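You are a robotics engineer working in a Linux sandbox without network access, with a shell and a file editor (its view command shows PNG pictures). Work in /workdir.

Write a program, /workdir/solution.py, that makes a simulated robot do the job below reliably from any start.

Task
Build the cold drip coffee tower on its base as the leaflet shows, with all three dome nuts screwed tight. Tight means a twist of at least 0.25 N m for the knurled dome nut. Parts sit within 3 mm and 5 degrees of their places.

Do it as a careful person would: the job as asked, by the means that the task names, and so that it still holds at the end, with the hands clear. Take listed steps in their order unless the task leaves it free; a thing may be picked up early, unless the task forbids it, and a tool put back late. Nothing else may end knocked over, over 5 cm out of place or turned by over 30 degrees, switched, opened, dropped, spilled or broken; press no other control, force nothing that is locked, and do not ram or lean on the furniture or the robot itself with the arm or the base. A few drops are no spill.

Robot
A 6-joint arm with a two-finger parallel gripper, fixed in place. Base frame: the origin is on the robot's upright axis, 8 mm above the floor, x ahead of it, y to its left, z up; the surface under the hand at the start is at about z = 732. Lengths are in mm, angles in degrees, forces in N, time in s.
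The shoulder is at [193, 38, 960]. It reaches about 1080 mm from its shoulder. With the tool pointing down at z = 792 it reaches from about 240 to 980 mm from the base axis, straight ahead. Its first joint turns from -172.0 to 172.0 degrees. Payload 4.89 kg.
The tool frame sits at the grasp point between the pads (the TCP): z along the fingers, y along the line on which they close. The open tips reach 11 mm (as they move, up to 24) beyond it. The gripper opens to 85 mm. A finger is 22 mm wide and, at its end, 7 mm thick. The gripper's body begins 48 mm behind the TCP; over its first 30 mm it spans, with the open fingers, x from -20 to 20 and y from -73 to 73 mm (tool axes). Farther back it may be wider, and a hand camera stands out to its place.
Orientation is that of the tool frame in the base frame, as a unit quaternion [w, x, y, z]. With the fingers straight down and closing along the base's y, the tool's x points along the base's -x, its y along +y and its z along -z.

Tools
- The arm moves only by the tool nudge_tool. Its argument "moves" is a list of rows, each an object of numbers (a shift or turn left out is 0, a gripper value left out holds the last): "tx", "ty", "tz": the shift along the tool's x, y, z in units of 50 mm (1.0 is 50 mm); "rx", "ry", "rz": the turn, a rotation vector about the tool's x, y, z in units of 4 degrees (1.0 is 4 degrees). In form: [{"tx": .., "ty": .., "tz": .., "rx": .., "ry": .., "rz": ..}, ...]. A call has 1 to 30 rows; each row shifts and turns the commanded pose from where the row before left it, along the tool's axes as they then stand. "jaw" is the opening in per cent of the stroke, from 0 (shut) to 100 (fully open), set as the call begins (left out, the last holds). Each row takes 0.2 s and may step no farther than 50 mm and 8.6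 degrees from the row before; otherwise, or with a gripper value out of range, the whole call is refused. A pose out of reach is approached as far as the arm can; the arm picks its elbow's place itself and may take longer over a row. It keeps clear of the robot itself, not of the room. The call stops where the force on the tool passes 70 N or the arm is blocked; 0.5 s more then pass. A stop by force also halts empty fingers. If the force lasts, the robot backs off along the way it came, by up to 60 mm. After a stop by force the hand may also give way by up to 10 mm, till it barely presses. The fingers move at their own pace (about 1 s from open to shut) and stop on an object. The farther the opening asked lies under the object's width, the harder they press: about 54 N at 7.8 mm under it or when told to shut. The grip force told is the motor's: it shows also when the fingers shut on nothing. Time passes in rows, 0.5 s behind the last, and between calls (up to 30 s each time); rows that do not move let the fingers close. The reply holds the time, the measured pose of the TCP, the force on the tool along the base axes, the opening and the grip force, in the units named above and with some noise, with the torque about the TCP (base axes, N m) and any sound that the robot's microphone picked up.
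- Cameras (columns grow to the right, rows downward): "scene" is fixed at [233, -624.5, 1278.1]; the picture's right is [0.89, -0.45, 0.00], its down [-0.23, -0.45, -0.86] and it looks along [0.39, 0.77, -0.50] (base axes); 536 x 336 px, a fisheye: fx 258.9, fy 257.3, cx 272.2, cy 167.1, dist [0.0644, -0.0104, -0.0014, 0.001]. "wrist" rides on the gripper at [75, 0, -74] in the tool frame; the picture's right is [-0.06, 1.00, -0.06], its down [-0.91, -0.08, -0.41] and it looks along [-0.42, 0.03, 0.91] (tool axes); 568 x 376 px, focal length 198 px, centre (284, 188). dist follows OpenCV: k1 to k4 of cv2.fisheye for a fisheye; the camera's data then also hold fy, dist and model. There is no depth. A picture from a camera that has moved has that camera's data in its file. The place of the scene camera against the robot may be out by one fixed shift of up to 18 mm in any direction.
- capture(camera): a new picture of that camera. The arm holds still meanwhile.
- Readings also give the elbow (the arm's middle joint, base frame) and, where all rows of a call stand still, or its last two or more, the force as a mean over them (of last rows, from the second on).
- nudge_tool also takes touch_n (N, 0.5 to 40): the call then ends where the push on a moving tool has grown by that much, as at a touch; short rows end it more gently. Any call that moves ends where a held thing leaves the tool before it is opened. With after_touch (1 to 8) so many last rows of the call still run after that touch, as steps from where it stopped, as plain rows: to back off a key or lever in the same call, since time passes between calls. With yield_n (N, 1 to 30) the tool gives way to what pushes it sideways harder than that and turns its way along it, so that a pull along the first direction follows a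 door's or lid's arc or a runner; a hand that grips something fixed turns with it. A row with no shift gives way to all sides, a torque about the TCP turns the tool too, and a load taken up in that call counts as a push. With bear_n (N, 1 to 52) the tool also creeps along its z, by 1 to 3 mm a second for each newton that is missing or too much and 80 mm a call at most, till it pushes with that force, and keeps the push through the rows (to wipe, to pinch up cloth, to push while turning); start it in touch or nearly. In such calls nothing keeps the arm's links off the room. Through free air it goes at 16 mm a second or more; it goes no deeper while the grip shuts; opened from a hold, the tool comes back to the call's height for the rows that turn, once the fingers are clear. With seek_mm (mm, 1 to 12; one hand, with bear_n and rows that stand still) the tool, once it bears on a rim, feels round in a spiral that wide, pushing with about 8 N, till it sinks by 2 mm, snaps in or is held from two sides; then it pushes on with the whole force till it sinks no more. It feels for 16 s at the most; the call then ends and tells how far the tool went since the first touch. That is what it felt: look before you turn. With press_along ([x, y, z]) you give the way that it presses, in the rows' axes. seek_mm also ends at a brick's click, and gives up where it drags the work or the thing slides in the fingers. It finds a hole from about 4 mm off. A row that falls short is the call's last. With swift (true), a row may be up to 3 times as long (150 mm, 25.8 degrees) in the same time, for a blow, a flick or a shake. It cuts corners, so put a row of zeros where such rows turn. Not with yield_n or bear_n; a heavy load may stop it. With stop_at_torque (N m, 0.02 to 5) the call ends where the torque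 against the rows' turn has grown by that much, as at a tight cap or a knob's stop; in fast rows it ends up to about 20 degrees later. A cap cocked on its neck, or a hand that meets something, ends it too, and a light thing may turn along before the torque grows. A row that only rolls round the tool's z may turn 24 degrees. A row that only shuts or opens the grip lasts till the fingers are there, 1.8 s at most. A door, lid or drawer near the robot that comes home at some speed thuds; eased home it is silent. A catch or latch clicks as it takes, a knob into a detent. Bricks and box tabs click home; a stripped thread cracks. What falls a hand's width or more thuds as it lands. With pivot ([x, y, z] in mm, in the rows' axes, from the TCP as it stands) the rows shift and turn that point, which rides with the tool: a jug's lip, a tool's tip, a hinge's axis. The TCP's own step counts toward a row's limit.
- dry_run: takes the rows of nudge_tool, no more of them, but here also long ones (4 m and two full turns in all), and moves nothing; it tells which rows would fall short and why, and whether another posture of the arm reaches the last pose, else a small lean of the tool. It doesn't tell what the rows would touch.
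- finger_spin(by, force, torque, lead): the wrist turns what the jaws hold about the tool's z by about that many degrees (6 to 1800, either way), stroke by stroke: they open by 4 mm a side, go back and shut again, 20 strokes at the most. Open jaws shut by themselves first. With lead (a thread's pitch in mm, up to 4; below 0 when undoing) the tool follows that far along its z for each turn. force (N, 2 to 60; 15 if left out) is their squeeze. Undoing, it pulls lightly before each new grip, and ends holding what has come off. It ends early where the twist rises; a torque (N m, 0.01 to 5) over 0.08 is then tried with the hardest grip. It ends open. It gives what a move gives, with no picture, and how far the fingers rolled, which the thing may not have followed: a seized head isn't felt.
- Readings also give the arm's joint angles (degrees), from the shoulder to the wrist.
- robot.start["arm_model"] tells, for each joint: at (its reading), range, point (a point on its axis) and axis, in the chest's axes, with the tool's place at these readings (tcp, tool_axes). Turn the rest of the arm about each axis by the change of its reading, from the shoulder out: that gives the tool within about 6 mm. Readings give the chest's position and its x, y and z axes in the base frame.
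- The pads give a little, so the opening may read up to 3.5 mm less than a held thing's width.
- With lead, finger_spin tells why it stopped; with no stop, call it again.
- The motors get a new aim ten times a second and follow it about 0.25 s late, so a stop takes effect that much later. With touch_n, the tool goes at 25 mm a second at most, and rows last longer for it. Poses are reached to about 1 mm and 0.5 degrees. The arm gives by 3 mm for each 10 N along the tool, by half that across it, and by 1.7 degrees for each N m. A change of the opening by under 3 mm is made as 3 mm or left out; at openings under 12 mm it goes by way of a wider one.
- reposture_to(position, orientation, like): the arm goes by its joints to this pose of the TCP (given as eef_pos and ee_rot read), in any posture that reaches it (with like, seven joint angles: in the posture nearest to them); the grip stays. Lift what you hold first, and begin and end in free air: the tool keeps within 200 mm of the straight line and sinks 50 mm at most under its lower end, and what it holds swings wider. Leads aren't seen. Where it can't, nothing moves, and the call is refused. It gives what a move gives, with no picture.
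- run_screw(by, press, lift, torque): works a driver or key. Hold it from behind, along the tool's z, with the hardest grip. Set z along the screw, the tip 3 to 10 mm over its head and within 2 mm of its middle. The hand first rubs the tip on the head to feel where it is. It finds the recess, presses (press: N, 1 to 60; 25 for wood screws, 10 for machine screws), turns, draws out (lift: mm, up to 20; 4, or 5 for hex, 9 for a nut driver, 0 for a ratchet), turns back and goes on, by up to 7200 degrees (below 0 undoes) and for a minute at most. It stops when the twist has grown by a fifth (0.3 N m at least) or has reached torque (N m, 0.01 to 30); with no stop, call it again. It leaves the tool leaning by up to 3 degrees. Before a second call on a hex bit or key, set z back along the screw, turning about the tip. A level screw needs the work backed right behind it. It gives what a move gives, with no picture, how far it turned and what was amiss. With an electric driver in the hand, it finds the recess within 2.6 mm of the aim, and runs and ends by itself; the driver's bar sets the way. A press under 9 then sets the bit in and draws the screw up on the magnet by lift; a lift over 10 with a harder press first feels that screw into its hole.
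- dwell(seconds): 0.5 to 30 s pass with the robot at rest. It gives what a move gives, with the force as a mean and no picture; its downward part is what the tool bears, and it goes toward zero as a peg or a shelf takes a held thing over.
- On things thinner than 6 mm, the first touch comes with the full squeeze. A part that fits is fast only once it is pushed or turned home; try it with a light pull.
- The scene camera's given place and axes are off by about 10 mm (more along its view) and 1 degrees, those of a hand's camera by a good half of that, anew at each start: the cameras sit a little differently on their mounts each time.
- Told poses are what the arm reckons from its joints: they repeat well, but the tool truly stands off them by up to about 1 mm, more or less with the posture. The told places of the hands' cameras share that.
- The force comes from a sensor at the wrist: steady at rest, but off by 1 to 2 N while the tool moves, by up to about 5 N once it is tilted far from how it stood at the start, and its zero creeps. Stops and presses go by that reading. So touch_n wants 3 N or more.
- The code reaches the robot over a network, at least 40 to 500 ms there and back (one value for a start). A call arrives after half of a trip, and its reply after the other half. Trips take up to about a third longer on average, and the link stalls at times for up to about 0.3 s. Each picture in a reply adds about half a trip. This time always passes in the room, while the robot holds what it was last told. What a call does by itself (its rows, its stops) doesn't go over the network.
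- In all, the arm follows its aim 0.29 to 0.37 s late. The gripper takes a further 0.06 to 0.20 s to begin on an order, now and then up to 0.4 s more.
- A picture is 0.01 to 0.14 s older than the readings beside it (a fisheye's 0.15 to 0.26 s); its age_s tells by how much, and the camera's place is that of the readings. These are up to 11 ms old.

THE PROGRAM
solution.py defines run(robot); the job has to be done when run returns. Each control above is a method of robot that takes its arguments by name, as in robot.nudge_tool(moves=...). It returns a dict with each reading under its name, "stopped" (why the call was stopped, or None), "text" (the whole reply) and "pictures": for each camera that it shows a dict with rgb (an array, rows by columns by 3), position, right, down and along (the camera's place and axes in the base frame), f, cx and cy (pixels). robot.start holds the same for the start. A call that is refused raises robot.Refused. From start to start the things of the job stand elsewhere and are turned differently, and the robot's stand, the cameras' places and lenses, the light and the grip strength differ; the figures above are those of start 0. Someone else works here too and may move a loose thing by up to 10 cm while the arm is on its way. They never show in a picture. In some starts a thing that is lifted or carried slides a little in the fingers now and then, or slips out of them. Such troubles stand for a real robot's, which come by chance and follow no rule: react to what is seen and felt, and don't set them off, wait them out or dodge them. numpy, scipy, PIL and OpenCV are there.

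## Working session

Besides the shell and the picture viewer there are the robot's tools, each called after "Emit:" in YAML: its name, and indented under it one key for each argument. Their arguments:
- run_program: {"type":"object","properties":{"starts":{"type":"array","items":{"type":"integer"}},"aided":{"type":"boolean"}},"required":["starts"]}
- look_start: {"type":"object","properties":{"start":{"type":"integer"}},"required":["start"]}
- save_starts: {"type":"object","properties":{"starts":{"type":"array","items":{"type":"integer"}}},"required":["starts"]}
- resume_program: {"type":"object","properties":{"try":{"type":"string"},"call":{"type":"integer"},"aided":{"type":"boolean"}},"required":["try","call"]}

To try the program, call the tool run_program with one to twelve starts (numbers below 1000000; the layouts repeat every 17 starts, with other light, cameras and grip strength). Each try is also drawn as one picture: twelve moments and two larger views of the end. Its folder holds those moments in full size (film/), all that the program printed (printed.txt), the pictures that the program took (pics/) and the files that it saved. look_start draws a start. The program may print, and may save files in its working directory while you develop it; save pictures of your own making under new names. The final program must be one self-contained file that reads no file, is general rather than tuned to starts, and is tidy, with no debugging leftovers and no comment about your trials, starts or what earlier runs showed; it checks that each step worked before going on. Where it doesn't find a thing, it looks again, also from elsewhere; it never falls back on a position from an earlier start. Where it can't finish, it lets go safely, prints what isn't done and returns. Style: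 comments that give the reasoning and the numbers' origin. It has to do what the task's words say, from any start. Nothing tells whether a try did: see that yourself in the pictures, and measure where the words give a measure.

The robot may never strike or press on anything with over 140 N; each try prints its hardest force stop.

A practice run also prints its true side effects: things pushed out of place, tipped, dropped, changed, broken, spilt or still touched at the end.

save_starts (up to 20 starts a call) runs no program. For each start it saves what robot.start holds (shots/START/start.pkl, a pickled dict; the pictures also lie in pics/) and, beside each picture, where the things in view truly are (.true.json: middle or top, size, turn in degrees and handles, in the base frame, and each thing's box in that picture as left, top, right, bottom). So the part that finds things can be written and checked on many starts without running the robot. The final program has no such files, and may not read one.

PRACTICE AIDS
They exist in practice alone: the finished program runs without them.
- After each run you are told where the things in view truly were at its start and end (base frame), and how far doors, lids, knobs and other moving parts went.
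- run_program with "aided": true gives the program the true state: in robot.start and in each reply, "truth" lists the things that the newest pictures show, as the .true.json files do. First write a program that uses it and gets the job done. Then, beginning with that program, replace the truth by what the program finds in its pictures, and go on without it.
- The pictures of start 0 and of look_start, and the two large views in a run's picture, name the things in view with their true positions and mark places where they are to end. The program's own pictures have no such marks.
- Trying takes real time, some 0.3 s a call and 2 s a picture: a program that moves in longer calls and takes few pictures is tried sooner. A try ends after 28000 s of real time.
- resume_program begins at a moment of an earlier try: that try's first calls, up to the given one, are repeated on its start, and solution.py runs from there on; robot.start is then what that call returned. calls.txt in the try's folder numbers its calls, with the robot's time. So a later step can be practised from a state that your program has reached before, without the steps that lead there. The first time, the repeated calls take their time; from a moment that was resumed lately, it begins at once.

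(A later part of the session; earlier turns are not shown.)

```bash
cd /workdir && wc -l src/*.py && cat src/e_work.py
```

```text
   228 src/a_shapes.py
   390 src/b_vision.py
   195 src/c_arm.py
   569 src/d_job.py
   478 src/e_work.py
    99 src/z_dev.py
  1959 total

    # ---- looking closely ----

    def close_views(self, body, heading, tilt):
        """Two close pictures of a body: one from the side, then one at that heading."""
        top = np.r_[body.middle[:2], body.top]
        side = -80 * np.sign(wrap(heading - self.arm.bearing(top)) + 0.1)
        return [self.view_from(top + 20 * UP - 24 * tool[:, 2], tool)
                for tool in (hand(heading + side), hand(heading, tilt))]

    def locate(self, body, views, span):
        """The loose body where these views show it. A single view is one from between the
        fingers, in whose shade less of it shows."""
        self.loose.remove(body)
        others = self.near(body.place)
        turns = range(0, 360, 4) if 45 < body.lean < 170 and len(views) > 1 else [0]
        found = max((slide(body.moved(by=a * UP, about=body.middle), views, span, 0.75, others)
                     for a in turns), key=lambda trial: trial[1])[0]
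        spin = 0 if body.shape.round and body.lean < 45 else 3
        found = fit(found, views, (2, 2, 0.5, 0, 0, spin, 0), others)
        if len(views) == 1 and views[0].edges_of(body, others)[2] < 0.5 * views[0].edges_of(body)[2]:
            found = body  # behind a neighbour, it is left to the fingers to tell
        elif not plainly_seen(found, match(found, views, others=others)[0] * (1.4 if len(views) == 1 else 1)):
            self.rejected.append(body)
            raise Setback(f"the {body.shape.name} is not where it was seen")
        self.loose.insert(0, found)
        return found

    def follow_base(self, views, pivot=None):
        """Finds the base again in close views, or from farther off if the tower hides it there."""
        if not (self.recheck_base(views, 110, pivot)
                or self.recheck_base(self.base_views(self.base.place), 110, pivot)):
            raise Setback("the base is no longer where it was")

    def on_tower(self, heading=None, tilt=15, pivot=None):
        """The next part, if it is seen upright at or over its place."""
        goal, lift = self.goal()
        heading = self.arm.bearing(goal.place) if heading is None else heading
        views = self.close_views(goal.moved(12 * UP), heading, tilt)
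        self.follow_base(views, pivot)
        goal, others = self.goal()[0], [self.base] + self.built
        rises = np.arange(-1, min(lift, 30), 0.5)
        scores = match(goal, views, rises[:, None] * UP, others) - 0.08 * (rises > 1.5)
        body = goal.moved(rises[scores.argmax()] * UP)
        body = fit(body, views, (1, 1, 1, 0.5, 0.5, 0 if body.shape.round else 1, 0), others)
        in_line = apart(body.place, goal.place) < 2.5 and body.lean < 4
        return body if in_line and plainly_seen(body, match(body, views, others=others)[0], True) else None

    def height_left(self, part):
        return part.place[2] - self.goal()[0].place[2]

    def check_hold(self, view):
        """Follows the held part if it has slid down, swung or turned between the pads."""
        arm, body = self.arm, self.in_hand()
        if not self.holding():
            raise Setback(f"the {body.shape.name} has slipped out of the fingers")
        pads = arm.tcp + (tip_reach(arm.opening) - 5) * arm.tool[:, 2]
        frame, expected = hand(heading_of(arm.tool)), match(body, [view])[0]
        drops = np.arange(-8, body.top - pads[2] + 8, 0.5)[:, None] * -UP
        turns = [(0, swing, 0) for swing in range(-30, 31, 2)]
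        if body.shape is SHELF and expected < 0.6:
            turns += itertools.product(range(-9, 10, 3), range(-9, 10, 3), range(-12, 13, 2))
        trials = []
        for angles in turns:
            turned = body.moved(by=frame @ angles, about=pads)
            scores = match(turned, [view], drops)
            trials.append((scores.max() - np.linalg.norm(angles) / 300, turned.moved(drops[scores.argmax()])))
        trials.sort(key=lambda trial: -trial[0])
        doubt = (0.5, 0.2, 1, 0.2, 1, 0, 0) if body.shape.round else (1, 0.5, 1, 1, 1, 1, 0)
        fits = [fit(start, [view], doubt, frame=frame, about=pads)
                for start in [body] + [trial[1] for trial in trials[:1 if body.shape.round else 6]]]
        # One picture tells less than those before the grip did, so it has to fit clearly better.
        scores = [expected] + [match(b, [view])[0] - (0.08 if k else 0.06) for k, b in enumerate(fits)]
        self.held = (([body] + fits)[np.argmax(scores)], arm.pose)

    # ---- taking and setting down ----

    def holding(self):
        return self.held is not None and self.arm.gripping

    def reach_for(self, body, pose):
        """Brings the open fingers down round a body."""
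        depth = body.top + 8 - lowest_point(pose, self.arm.opening)
        self.travel(self.arm.drawn_in(*raised(pose, depth), 1))
        if self.arm.feel(pose, 5):
            self.blocked.append(pose)
            raise Setback(f"something is in the way of the {body.shape.name}")

    def as_gripped(self, body, grip):
        """The body as a picture shows it between the shut pads, which may have turned a shelf."""
        view = self.arm.look()
        if body.shape.round:
            return fit(body, [view], (0.3, 0.3, 0, 0, 0, 0, 0))
        found = max((slide(body.moved(by=a * UP, about=self.arm.tcp + 20 * self.arm.tool[:, 2]), [view], 4, 1)
                     for a in range(-12, 13)), key=lambda trial: trial[1])[0]
        found = fit(found, [view], (1, 1, 0, 0, 0, 2, 0))
        # From a leaning hand the shelf is seen edge-on, and about 1 mm too far off.
        return found.moved(-np.interp(grip.tilt, [26, 40], [0, 0.9]) * level(grip.heading))

    def take(self, planned, grip):
        """Lifts a part, unless a close look shows it so that this grip won't do; tells which."""
        arm = self.arm
        arm.jaws(grip.width + 16)
        views = self.close_views(planned, grip.heading, grip.tilt)
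        body = self.locate(planned, views, 9)
        if self.forget_gone([b for b in self.loose if 0 < apart(b.place, body.place) < 160], views):
            raise Setback(f"a part next to the {body.shape.name} has been moved")
        pose = carried_pose(grip.pose, planned, body)
        if self.grip_cost(pose, grip.width + 15, 30, self.posts(but=body)) == np.inf:
            return False
        self.reach_for(body, pose)
        # A last look: the part may have been moved while the hand came down.
        self.vacated = self.locate(body, [arm.look()], 1.5)
        arm.settle(*pose)
        arm.jaws(0)
        self.loose.remove(self.vacated)
        if not -4 < arm.opening - grip.width < 2:
            self.rejected.append(body)
            raise Setback(f"the fingers missed the {body.shape.name}")
        # The pads have pushed it to their middle; it still stands on the bench.
        across = arm.tool[:, 1]
        body = body.moved(across * (across @ (arm.tcp - pose[0])))
        self.held = (self.as_gripped(body, grip), arm.pose)
        arm.go(arm.drawn_in(*raised(arm.pose, 30), 1), 6)
        self.check_hold(arm.look())
        return True

    def line_up(self, heading):
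        """Sees the held part and the base in one picture; returns the pose that seats it."""
        view = self.arm.look()
        self.check_hold(view)
        if not (self.recheck_base([view]) or self.recheck_base([view], 110)):
            raise Setback("the base is no longer where it was")
        return setting_pose(*self.held, self.goal()[0], heading)

    def lower(self, seat, lift, force=5):
        """Feels down towards a seat, slowest where contact is due; returns the height left."""
        arm = self.arm
        for height, step in ((lift - 5, 1.2), (4, 4), (-3 - 0.4 * force, 1)):
            if seat[0][2] + height < arm.tcp[2] and arm.feel(raised(seat, height), step, force):
                break
        return arm.tcp[2] - seat[0][2]

    def insert(self, heading, aside, force):
        """Lowers the held part from just over the tower till it bears; returns the height left."""
        arm, (goal, lift) = self.arm, self.goal()
        tcp, tool = self.line_up(heading)
        seat = (tcp + aside, tool)
        arm.settle(*raised(seat, lift + 4))
        if goal.shape is SHELF:
            # If a far eye catches on its rod, the shelf swings between the pads under a force too
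            # small to feel, and wedges at 10 degrees. At this depth it has swung by 4.
            arm.feel(raised(seat, lift - 9), 1.2)
            self.check_hold(arm.look())
            if self.in_hand().lean > 2.5 or arm.tcp[2] - tcp[2] > lift - 6:
                return lift
        left = self.lower(seat, lift, force)
        for more in (0, 7, 20, 35):
            if not 1.5 < left < max(lift - 7, 4) or goal.shape is NUT or not self.holding():
                break
            # It is past the entry, but rubs on the way or is a push fit near its seat.
            seat = self.line_up(heading)
            arm.go(raised(seat, self.height_left(self.in_hand()) + 1), 6)
            left = self.lower(seat, lift, 5 + more if left < 20 else force + min(more, 7))
        return left

    def put(self, grip, heading):
        """Carries the held part to the tower and lowers it till it bears; tells whether it
        did so at the height of its seat."""
        arm, (goal, lift) = self.arm, self.goal()
        over_rods = self.base.top - goal.place[2]
        seat = setting_pose(*self.held, goal, heading)
        self.travel(arm.drawn_in(*raised(seat, max(lift, over_rods) + 25), 1))
        self.travel(raised(self.line_up(heading), lift + 10))
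        for attempt, aside in enumerate([np.zeros(3)] * 2 + list(1.3 * level(np.arange(0, 360, 60.0)))):
            # The filter may be a push fit from the cylinder's mouth on, which takes up to 10 N.
            left = self.insert(heading, aside, 5 if goal.shape is not FILTER else 28 if attempt else 16)
            # A nut slips only over the plain end of its stud, which is 5 mm long.
            if left < max(lift - (2.2 if goal.shape is NUT else 7), 4) or not self.holding():
                return abs(left) < 2 and self.holding()
            arm.go(raised(arm.pose, lift + 10 - self.height_left(self.in_hand())), 4)
        self.bad_grips.append((grip.width, grip.tilt))
        raise Setback(f"the {goal.shape.name} does not go in")

    def let_go(self, body, slack=9):
        arm = self.arm
        if arm.opening > 3:
            arm.jaws(arm.opening + slack)
        self.held = None
        rise = max(body.top + 10 - lowest_point(arm.pose, arm.opening), 10)
        arm.go(arm.drawn_in(*raised(arm.pose, rise), 1), 12)

    def set_down(self, goals):
        """Puts the held part on the bench, as the handiest of these bodies near its old place."""
        posts = self.posts()
        goal = min(goals, key=lambda g: apart(g.middle, self.vacated.middle) / 50
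                   + self.grip_cost(pitching_pose(*self.held, g), self.arm.opening + 12, 30, posts))
        self.travel(raised(pitching_pose(*self.held, goal), 25))
        self.check_hold(self.arm.look())
        self.lower(pitching_pose(*self.held, goal), 25, 4)
        self.let_go(goal, 12)
        self.vacated = None
        self.loose += [body for _, body in self.identify(goal.shape, goal.middle[:2])]

    def set_aside(self, body, clear_of=()):
        """Stands a part at a free place, or gets it as far up as one grip can: the hand pitches
        by 115 degrees at most, and less among other things. From a lean of 65, a flat part
        drops on its foot; a tall one is laid where the next grip can stand it up."""
        shape, posts = body.shape, self.posts(but=body)
        flat = [a for a in (25, 45, 65) if shape.height < shape.radius]
        for lean in [0] + [a for a in flat + [rest[0] for rest in FALLEN[shape]] if a < min(body.lean + 1, 179)]:
            goals = [goal for goal in self.free_places(body, lean, clear_of) if lean < 70 or any(
                grip.tool[:2, 2] @ goal.axes[:2, 2] < 0
                for tilt in (45, -45) for _, grip in self.takes(goal, 0, tilt, posts))]
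            grip = self.plan(body, goals, 30)[1]
            if grip is not None:
                if self.take(body, grip):
                    self.set_down(goals)
                return
        self.loose.remove(body)
        self.rejected.append(body)
        raise Setback(f"the {shape.name} can't be taken where it is")

    # ---- drawing the tower near ----

    def spare_for_nuts(self, base):
        """How much farther an upright hand could reach, over the farthest bare rod."""
        return min((self.arm.spare(at, hand(0))
                    for at in base.outward(self.rods_without(NUT) + (ROD_TOP + 50) * UP)), default=np.inf)

    def towing_ways(self, rod, grip, posts):
        """Free ways to tow the tower by a rod till the nuts are in reach: (cost, the base at
        every 4 mm). The plate's far rim trails behind that rod like a cart's axle."""
        radius = BASE.radius * self.base.scale
        least = min(gap(self.base.place[None], radius, posts), 8)
        # The bench may end soon beyond the patch that the kit covered.
        sides = level(np.arange(0, 360, 10.0)).T
        kit = np.vstack([b.posts() for b in [self.first_base] + self.first_found])
        bounds = (kit[:, :3] @ sides + kit[:, 2:3]).max(0) + 25 - radius
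        for way in -4 * level(self.arm.bearing(self.base.place) + np.arange(-90, 91, 10)):
            path, room = [self.base], 40
            while len(path) < 60 and room >= least and (path[-1].place @ sides < bounds).all():
                base, hitch = path[-1], path[-1].outward(rod)
                if len(path) % 3 == 0:
                    hold = self.grip_cost(carried_pose(grip.pose, self.base, base), grip.width + 24, 160, posts)
                    if hold == np.inf:
                        break
                    if self.spare_for_nuts(base) > 12:
                        yield len(path) + 200 / max(room, 1) + hold, path[:]
                shaft = (hitch - base.place) / (ROD_CIRCLE * base.scale)
                if shaft @ way < 0:
                    break  # pushed, it would jack-knife
                swing = np.degrees(np.cross(shaft, way)[2] / (ROD_CIRCLE * base.scale + radius))
                path.append(base.moved(way, swing * UP, about=hitch))
                room = min(room, gap(path[-1].place[None], radius, posts))

    def plan_tow(self, aside):
        """The best way to tow the tower, with that part out of the way: (how many parts it shuts
        in, the grip, the path). The rod is held low down, as a pull at its top tips the tower."""
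        plans, loose = [], [b for b in self.loose if b is not aside]
        posts = np.vstack([self.strangers] + [b.posts() for b in loose])
        for rod in self.rods:
            inward = bearing_of(self.base.place - self.base.outward(rod))
            grips = [Grip(self.base, SLEEVE, inward + skew + 180 * (tilt < 0), tilt, rod)
                     for skew in (-20, 0, 20) for tilt in (45, 52, -60)]
            costs = [self.grip_cost(g.pose, g.width + 24, 160, self.posts(but=aside)) for g in grips]
            plans += [(costs[k] + cost, grips[k], path) for k in np.argsort(costs)[:3] if costs[k] < np.inf
                      for cost, path in self.towing_ways(rod, grips[k], posts)]
        best, tried = (np.inf, None, None), []
        for _, grip, path in sorted(plans, key=lambda plan: plan[0]):
            if best[0] and len(tried) < 40 and all(apart(path[-1].place, end) > 15 for end in tried):
                tried.append(path[-1].place)
                shut_in = sum(not self.handy(b, path[-1], loose) for b in loose)
                best = min(best, (shut_in, grip, path), key=lambda plan: plan[0])
        return best

    def tow(self, grip, path):
        arm = self.arm
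        arm.jaws(grip.width + 24)
        self.reach_for(self.base, grip.pose)
        arm.jaws(0)
        if abs(arm.opening - grip.width) > 4:
            self.let_go(self.base, 24)
            raise Setback("the fingers missed the rod")
        # The near rim would dig in, unless the hand bears its share: some 10 N, or 3 mm of give.
        poses = [raised(carried_pose(grip.pose, self.base, base), 4) for base in path]
        arm.follow(poses + [raised(poses[-1], -4)], touch_n=35)
        reached = path[np.argmin([apart(tcp, arm.tcp) for tcp, _ in poses])]
        self.base, self.built = reached, self.built_on(reached)
        self.let_go(self.base, 24)
        self.follow_base(self.close_views(self.base, arm.bearing(self.base.place), 15))

    def draw_near(self):
        """Tows the tower to a handier place, or first sets aside a part that hinders that."""
        best = (np.inf, None, None, None)
        for aside in [None] + sorted(self.loose, key=lambda b: apart(b.place, self.base.place))[:4]:
            if best[0] and (aside is None or self.handy(aside, self.base, self.loose)):
                best = min(best, (*self.plan_tow(aside), aside), key=lambda plan: plan[0])
        _, grip, path, aside = best
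        if grip is None:
            raise Setback("there is no room to draw the tower near")
        if aside is None:
            self.tow(grip, path)
        else:
            self.set_aside(aside, path)

    def make_way(self, body):
        """Helps a part that can't be brought to the tower as it is: stands it up or elsewhere,
        or moves the neighbour or the tower that keeps the hand off it."""
        body = self.locate(body, self.close_views(body, self.arm.bearing(body.place), 15), 9)
        if self.handy(body, self.base, self.loose):
            return self.set_aside(body, [body] if body.lean < 45 else [])
        for other in sorted(self.loose, key=lambda b: apart(b.place, body.place))[1:4]:
            rest = [b for b in self.loose if b is not other]
            if self.handy(body, self.base, rest) and self.handy(other, self.base, rest):
                return self.set_aside(other, [body])
        if self.handy(body, self.base.moved(-400 * UP), self.loose):
            return self.draw_near()
        return self.set_aside(body, [body])

    # ---- the nuts ----

    def grip_nut(self, wanted):
        """Shuts on a nut with about that force, if the gripper has it; returns the force. That
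        grows evenly from an opening 2 mm over the nut's width on, at a rate that each grip tells."""
        arm, width = self.arm, BANDS[NUT][0][0] * self.base.scale
        squeeze = np.clip(wanted / self.grip_rate, 4.2, 14)
        arm.jaws(max(width + 2 - squeeze, 12))
        if abs(arm.opening - width) > 4 or not arm.gripping:
            raise Setback("the fingers have lost the nut")
        self.grip_rate = np.sqrt(self.grip_rate * arm.reply["gripper_force"] / squeeze)
        return arm.reply["gripper_force"]

    def release_nut(self, tcp, side):
        """Takes the load off, since the fingers would jump as they open, and goes to a new hold."""
        arm = self.arm
        for _ in range(3):
            if abs(arm.reply["force"][2]) > 5:
                arm.twirl(arm.aim[0] + 0.35 * arm.reply["force"][2] * UP, arm.side, 8, loaded=True)
        arm.twirl(tcp, side, 22, opening=BANDS[NUT][0][0] * self.base.scale + 9)
        if np.linalg.norm(arm.tcp - tcp) > 1.2:
            arm.settle(tcp, arm.aim[1])

    def screw_down(self, nut):
        """Runs a nut from where it stands on its rod down to the shelf, and tightens it;
        returns the twist that it has borne."""
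        arm, height, twists = self.arm, max(self.height_left(nut), 0), [0]
        first, last = 140, -160  # what the last joint allows, with some to spare
        grip = Grip(nut, BANDS[NUT][0], arm.bearing(nut.place) + first, 0)
        seat = grip.tcp - (height - 2.5) * UP  # the tips stay 4.5 mm over the shelf
        arm.jaws(grip.width + 9)
        self.reach_for(nut, (seat + height * UP, grip.tool))
        for _ in range(int((height + 2) / PITCH * 360 / (first - last)) + 5):
            # On the last turn the hand bears down (2.5 N a millimetre), so that the base stays
            # put, and goes slowly, as the stop comes 0.3 s late. A free nut takes 0.04 N m.
            lower = max(height - PITCH * (first - last) / 360, 0)
            force = self.grip_nut(34 if lower > 1 else 48)  # harder grips make the tower chatter
            press, pace = (0, 22) if lower > 1 else (min(force, 50) / 10, 6)
            if press:
                arm.twirl(seat + (height - press) * UP, first, 8, loaded=True)
            snug = arm.twirl(seat + (lower - press) * UP, last, pace, loaded=True, stop_at_torque=0.12)
            height = max(height - PITCH * (first - arm.side) / 360, 0)
            if snug:
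                twists.append(self.tighten(seat + height * UP))
                if max(twists) >= TIGHT or sum(twist > 0.15 for twist in twists) == 3:
                    break
            self.release_nut(seat + height * UP, first)
        self.release_nut(seat + height * UP, arm.side)
        return max(twists)

    def tighten(self, tcp):
        """Turns a nut on in steps of 4 degrees, each worth some 0.08 N m; returns the greatest
        twist that two readings have shown."""
        arm, twists = self.arm, [0, 0]
        # The knurl has twelve flats, on which the pads hold twice as well as on its corners.
        self.release_nut(tcp, arm.side + 30 * np.ceil(max(-60 - arm.side, 0) / 30))
        zero = arm.reply["wrist_torque"][2]
        push, press, stalls = min(0.6 * self.grip_nut(50) - 12, 14), 0, 0
        height, flats = arm.tcp[2], arm.opening
        for step in range(20):
            press = np.clip(press + 0.35 * (push - arm.reply["force"][2]), 0, max(push, 0) / 2)
            arm.twirl(tcp - press * UP, arm.side - 4 * (step > 0), 8, loaded=True)
            twists.append(arm.reply["wrist_torque"][2] - zero)
            if step > 4 and max(twists[-4:]) < 0.1:
                break  # it still runs freely
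            # The loose base may turn along from 0.2 N m on, unless the hand bears down on it.
            # But what the pads spend on bearing down, they lack for the twist.
            slid, flats = height - arm.tcp[2], min(flats, arm.opening)
            if slid > 1.2 or arm.opening > flats + 0.6:
                push = max(push - 5, 0)
            elif 0.13 < twists[-1] < twists[-2] + 0.05:
                push, stalls = min(push + 10, 48), stalls + 1
            if sorted(twists)[-2] >= TIGHT or slid > 3 or stalls > 6:
                break
        return sorted(twists)[-2]

    # ---- step by step ----

    def fit_part(self):
        """Takes the next part to its place; returns it as it is found there."""
        for _ in range(6):
            goal, lift = self.goal()
            choice = [b for b in self.loose if b.shape is goal.shape]
            if not choice:
                raise Setback(f"no {goal.shape.name} is to be seen")
            if goal.shape is NUT and self.spare_for_nuts(self.base) < 7:
                self.draw_near()
                continue
            choice = [b for b in choice if apart(b.place, goal.place) < 5] or choice
            goals = [goal.moved(by=a * UP) for a in range(0, 360, 10 if goal.shape.round else 120)]
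            plans = [(*self.plan(body, goals if body.lean < 45 else [], lift + 12), body) for body in choice]
            _, grip, heading, body = min(plans, key=lambda plan: plan[0])
            if grip is None:
                self.make_way(body)
            elif self.take(body, grip):
                felt = self.put(grip, heading)
                self.let_go(self.in_hand())
                if felt and goal.shape is FILTER:
                    return self.goal()[0]  # behind the cylinder's glass it hardly shows
                return self.on_tower(heading, grip.tilt)
        raise Setback(f"the {goal.shape.name} can't be brought to the tower")

    def add_part(self, part=None):
        """The leaflet's next step; its part may be on the tower already."""
        shape = LEAFLET_ORDER[len(self.built)]
        if part is not None and shape is not NUT and self.height_left(part) > 2.2:
            self.loose.append(part)
            part = None
        part, twist = part or self.fit_part(), TIGHT
        if part is not None and shape is NUT:
            twist = self.screw_down(part)
            self.let_go(part)
            part = self.on_tower(pivot=part.place)
        if part is None or abs(self.height_left(part)) > (3 if shape is NUT else 2.2) or twist < 0.15:
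            raise Setback(f"the {shape.name} does not sit in its place")
        if twist < 0.28:
            self.doubts.append(f"a dome nut could be tightened to {twist:.2f} N m only")
        self.built.append(part)
        self.vacated, self.bad_grips, self.blocked = None, [], []

    def take_stock(self, spread):
        """Looks at everything anew; returns the next part if it has got onto the tower."""
        views = self.survey(spread)
        part = None if self.vacated is None else self.on_tower()
        self.forget_gone(self.loose, views)
        self.find_parts(views, LEAFLET_ORDER[len(self.built) + (part is not None):])
        return part

    def back_off(self):
        """Frees the hand after a setback, and draws it up."""
        if self.holding():
            self.set_down([self.vacated] + self.free_places(self.vacated, self.vacated.lean))
        self.held = None
        if self.arm.gripping:
            self.arm.jaws(self.arm.opening + 9)
        if self.base:
            self.arm.go(self.lookout(raised(self.arm.pose, 60)), 12)


def run(robot):
    job, setbacks = Job(robot), []
    while len(job.built) < len(LEAFLET_ORDER) and setbacks.count(len(job.built)) < 6 and len(setbacks) < 16:
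        try:
            job.back_off()
            # Each new look at the same step is from other places.
            part = job.take_stock((1, 1, 1.3, 0.7, 1.5, 1.15)[setbacks.count(len(job.built))])
            job.add_part(part)
            while len(job.built) < len(LEAFLET_ORDER):
                job.add_part()
        except (Setback, robot.Refused) as setback:
            print("Setback:", setback)
            setbacks.append(len(job.built))
    try:
        job.back_off()
    except (Setback, robot.Refused) as setback:
        job.doubts.append(f"the hand is not clear ({setback})")
    undone = job.doubts + [f"the {shape.name} is not built in" for shape in LEAFLET_ORDER[len(job.built):]]
    print("Not done: " + "; ".join(undone) if undone else "The tower is built.")
```

```bash
cd /workdir && cat mk.py && cat src/c_arm.py
```

```text
#!/usr/bin/env python3
"""mk.py [final] | [resume RUN CALL] [extra FILE]"""
import sys,glob,pickle,base64
a=sys.argv[1:]
s=''.join(open(f).read() for f in sorted(glob.glob('/workdir/src/[a-y]_*.py')))
if 'final' not in a:
    d=open('/workdir/src/z_dev.py').read().replace('#TRACES',open('/workdir/traces.py').read())
    if 'resume' in a:
        i=a.index('resume');m=pickle.load(open(glob.glob('/workdir/runs/'+a[i+1]+'*')[0]+'/marks.pkl','rb'))
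        d=d.replace('_RESUME = None','_RESUME = %r'%base64.b64encode(pickle.dumps(m[int(a[i+2])])).decode())
    if 'extra' in a: d=d.replace('#EXTRA',open(a[a.index('extra')+1]).read())
    s+=d
compile(s,'solution.py','exec')
open('/workdir/solution.py','w').write(s);print(len(s.splitlines()),'lines')


# --------------------------------------------------------------------------
# The arm
# --------------------------------------------------------------------------

class Setback(Exception):
    """A step did not work out; the job looks again and tries anew."""


def hand(heading, tilt=0.0):
    """Tool axes with the camera looking towards heading and the fingers leaning that way."""
    return turn(heading * UP) @ turn([0, -tilt, 0]) @ np.diag([-1.0, 1, -1])


def heading_of(tool):
    return bearing_of(np.cross(tool[:, 1], UP) - tool[:, 0])


def gap(points, radii, posts):
    """Least distance from balls to upright posts (x, y, radius, top), told up to 40 mm."""
    reach = np.max(radii) + 40
    low, high = points.min(0) - reach, points.max(0) + reach
    posts = posts[(posts[:, :2] + posts[:, 2:3] > low[:2]).all(1)
                  & (posts[:, :2] - posts[:, 2:3] < high[:2]).all(1) & (posts[:, 3] > low[2])]
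    least = 40.0
    for x, y, radius, top in posts:
        out = np.sqrt((points[:, 0] - x) ** 2 + (points[:, 1] - y) ** 2) - radius
        over = points[:, 2] - top
        distance = np.where((out > 0) & (over > 0), np.sqrt(out ** 2 + over ** 2),
                            np.maximum(out, over))
        least = min(least, (distance - radii).min())
    return least


class Arm:
    """Moves the tool between poses (TCP, axes) in the base frame and keeps its readings."""

    STROKE = 85.1
    LINK_RADIUS = 50  # the forearm and the wrist's housings measure 40, but have corners

    def __init__(self, robot):
        self.robot, self.mount = robot, Mount()
        self.read(robot.start)
        self.aim = self.pose
        model = robot.start["arm_model"]
        points, axes = np.array(model["point"]), np.array(model["axis"])
        self.shoulder = points[0] + robot.start["chest position"]
        self.sideways = (points[6] - points[0]) @ axes[1]
        self.upper, self.fore = (np.linalg.norm(np.cross(points[b] - points[a], axes[1]))
                                 for a, b in ((1, 3), (3, 4)))
        self.wrist = abs((points[6] - points[5]) @ axes[5])
        self.hand = (model["tcp"] - points[5]) @ axes[6]
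        self.roll_limit = model["range"][6][1]

    def read(self, reply):
        w, x, y, z = reply["ee_rot"]
        self.tcp, self.tool = np.array(reply["eef_pos"]), Rotation.from_quat([x, y, z, w]).as_matrix()
        self.opening, self.reply = reply["opening"], reply
        return reply

    @property
    def pose(self):
        return self.tcp, self.tool

    @property
    def gripping(self):
        return self.opening > 3 and self.reply["gripper_force"] > 5

    def bearing(self, place):
        return bearing_of(place - self.shoulder)

    def joints(self, tcp, tool):
        """The bearing of the arm's plane, and the wrist's three corners from the hand back."""
        last = tcp - self.hand * tool[:, 2]
        plane = self.bearing(last) - np.degrees(
            np.arcsin(min(1, self.sideways / apart(last, self.shoulder))))
        left = level(plane + 90)
        middle = last - self.wrist * unit(np.cross(tool[:, 2], left))
        return plane, last, middle, middle - self.sideways * left

    def spare(self, tcp, tool):
        """How much farther the elbow could stretch at a pose."""
        return self.upper + self.fore - np.linalg.norm(self.joints(tcp, tool)[3] - self.shoulder)

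    def roll(self, tcp, tool):
        """The hand's heading against the arm's plane."""
        return wrap(heading_of(tool) - self.joints(tcp, tool)[0])

    def wrist_allows(self, tcp, tool):
        """Whether the last joint stays in its range, and the camera and the gripper's body (balls
        of 32 and 46 mm) stay off the forearm."""
        _, last, middle, _ = self.joints(tcp, tool)
        forearm = (self.links(tcp, tool)[:20, None] - tcp) @ tool
        room = np.linalg.norm(forearm - [[88, 0, -106], [0, 0, -110]], axis=2) - [32, 46]
        return abs(bearing_of((middle - last) @ tool)) < self.roll_limit - 10 and room.min() > 44

    def drawn_in(self, tcp, tool, spare=6):
        """The pose, taken towards the robot as far as is needed to reach it."""
        inward = -level(self.bearing(tcp))
        for _ in range(20):
            short = spare - self.spare(tcp, tool)
            if short <= 0:
                break
            tcp = tcp + inward * (short + 0.1)
        return tcp, tool

    def links(self, tcp, tool):
        """Points along the wrist and the forearm, which ends 67 mm past the wrist's first axis."""
        plane, last, middle, first = self.joints(tcp, tool)
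        span = min(np.linalg.norm(first - self.shoulder), self.upper + self.fore)
        out, left = unit(first - self.shoulder), level(plane + 90)
        along = (span ** 2 + self.upper ** 2 - self.fore ** 2) / (2 * span)
        elbow = (self.shoulder + along * out
                 + np.sqrt(max(self.upper ** 2 - along ** 2, 0)) * np.cross(out, left))
        pieces = [(elbow, first + 30 * unit(first - elbow), 20), (first - 20 * left, middle, 9),
                  (middle, last, 6), (last - 20 * tool[:, 2], last + 50 * tool[:, 2], 5)]
        return np.vstack([np.linspace(a, b, n) for a, b, n in pieces])

    def between(self, start, end, shares):
        """Poses on the direct way, which bends round the robot. The hand turns the way round
        that its last joint allows."""
        (p0, r0), (p1, r1) = start, end
        h0, sweep = heading_of(r0), wrap(self.bearing(p1) - self.bearing(p0)) * UP
        p0, p1 = p0 - self.shoulder, turn(-sweep) @ (p1 - self.shoulder)
        swing = (self.roll(*end) - self.roll(*start)
                 + wrap(self.joints(*end)[0] - self.joints(*start)[0]))
        lean0, lean1 = turn(-h0 * UP) @ r0, turn(-(h0 + swing) * UP) @ r1
        change = turn_vector(lean0.T @ lean1)
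        return [(self.shoulder + turn(s * sweep) @ (p0 + s * (p1 - p0)),
                 turn((h0 + s * swing) * UP) @ lean0 @ turn(s * change)) for s in shares]

    def line(self, start, end, step=36.0):
        """One pose for each row of a direct move, with short rows to start and to stop."""
        poses = self.between(start, end, np.linspace(0, 1, 5))
        angle = sum(np.linalg.norm(turn_vector(a[1].T @ b[1])) for a, b in zip(poses, poses[1:]))
        need = max(np.linalg.norm(end[0] - start[0]) / step, angle / 7.5)
        paces = [0.35] + [1] * int(np.ceil(max(need - 0.7, 0))) + [0.35]
        return self.between(start, end, np.cumsum(paces) / sum(paces))

    def follow(self, poses, opening=None, loaded=False, **options):
        """Sets the jaws, runs through poses, a row each, and rests; returns why it stopped, if so."""
        poses = [self.aim] * (1 if opening is None else 2) + list(poses)
        poses.append(poses[-1])
        if opening is not None:
            options["jaw"] = float(np.clip(100 * opening / self.STROKE, 0, 100))
        for first in range(0, len(poses) - 1, 30):
            batch, rows = poses[first:first + 31], []
            for (tcp, tool), (next_tcp, next_tool) in zip(batch, batch[1:]):
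                step = np.r_[(next_tcp - tcp) @ tool / 50, turn_vector(tool.T @ next_tool) / 4]
                rows.append(dict(zip(("tx", "ty", "tz", "rx", "ry", "rz"), step.round(6).tolist())))
            reply = self.read(self.robot.nudge_tool(moves=rows, **options))
            if reply["stopped"] or not loaded and np.linalg.norm(self.tcp - batch[-1][0]) > 15:
                self.aim = self.pose
                return reply["stopped"] or "the arm fell short"
        # Rows count from the commanded pose, which is not told. The joints stick by half a
        # millimetre either way, so it is taken to lie between what was asked and what is read,
        # unless a load bends the arm.
        self.aim = self.between(poses[-1], self.pose, [0 if loaded else 0.5])[0]
        return None

    def go(self, pose, step=30.0, **options):
        return self.follow(self.line(self.aim, pose, step), **options)

    def settle(self, tcp, tool):
        """Repeats a move till it ends within the 1 mm and 0.5 degrees by which moves scatter."""
        for _ in range(4):
            if (np.linalg.norm(tcp - self.tcp) < 0.7
                    and np.linalg.norm(turn_vector(tool.T @ self.tool)) < 0.4):
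                break
            self.go((tcp, tool))

    def feel(self, pose, step, force=5.0):
        """Goes straight to a pose in rows of that length; tells what stopped it, if anything."""
        count = 1 + int(np.linalg.norm(pose[0] - self.tcp) / step)
        return self.follow(self.between(self.aim, pose, np.arange(1, count + 1) / count), touch_n=force)

    def jaws(self, opening):
        self.follow([], opening)

    @property
    def side(self):
        """The hand's heading, counted from the bearing at which it stands."""
        return wrap(heading_of(self.aim[1]) - self.bearing(self.tcp))

    def twirl(self, tcp, side, pace, **options):
        """Rolls the upright hand to that side, by pace a row, while it goes to tcp."""
        count = int(np.ceil(abs(side - self.side) / pace)) or 1
        places = np.linspace(self.aim[0], tcp, count + 1)[1:]
        headings = self.bearing(self.tcp) + np.linspace(self.side, side, count + 1)[1:]
        return self.follow(zip(places, map(hand, headings)), swift=pace > 8, **options)

    def look(self):
        picture = self.robot.capture(camera="wrist")["pictures"]["wrist"]
        return View(picture, self.mount, self.tcp, self.tool, self.opening)
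```

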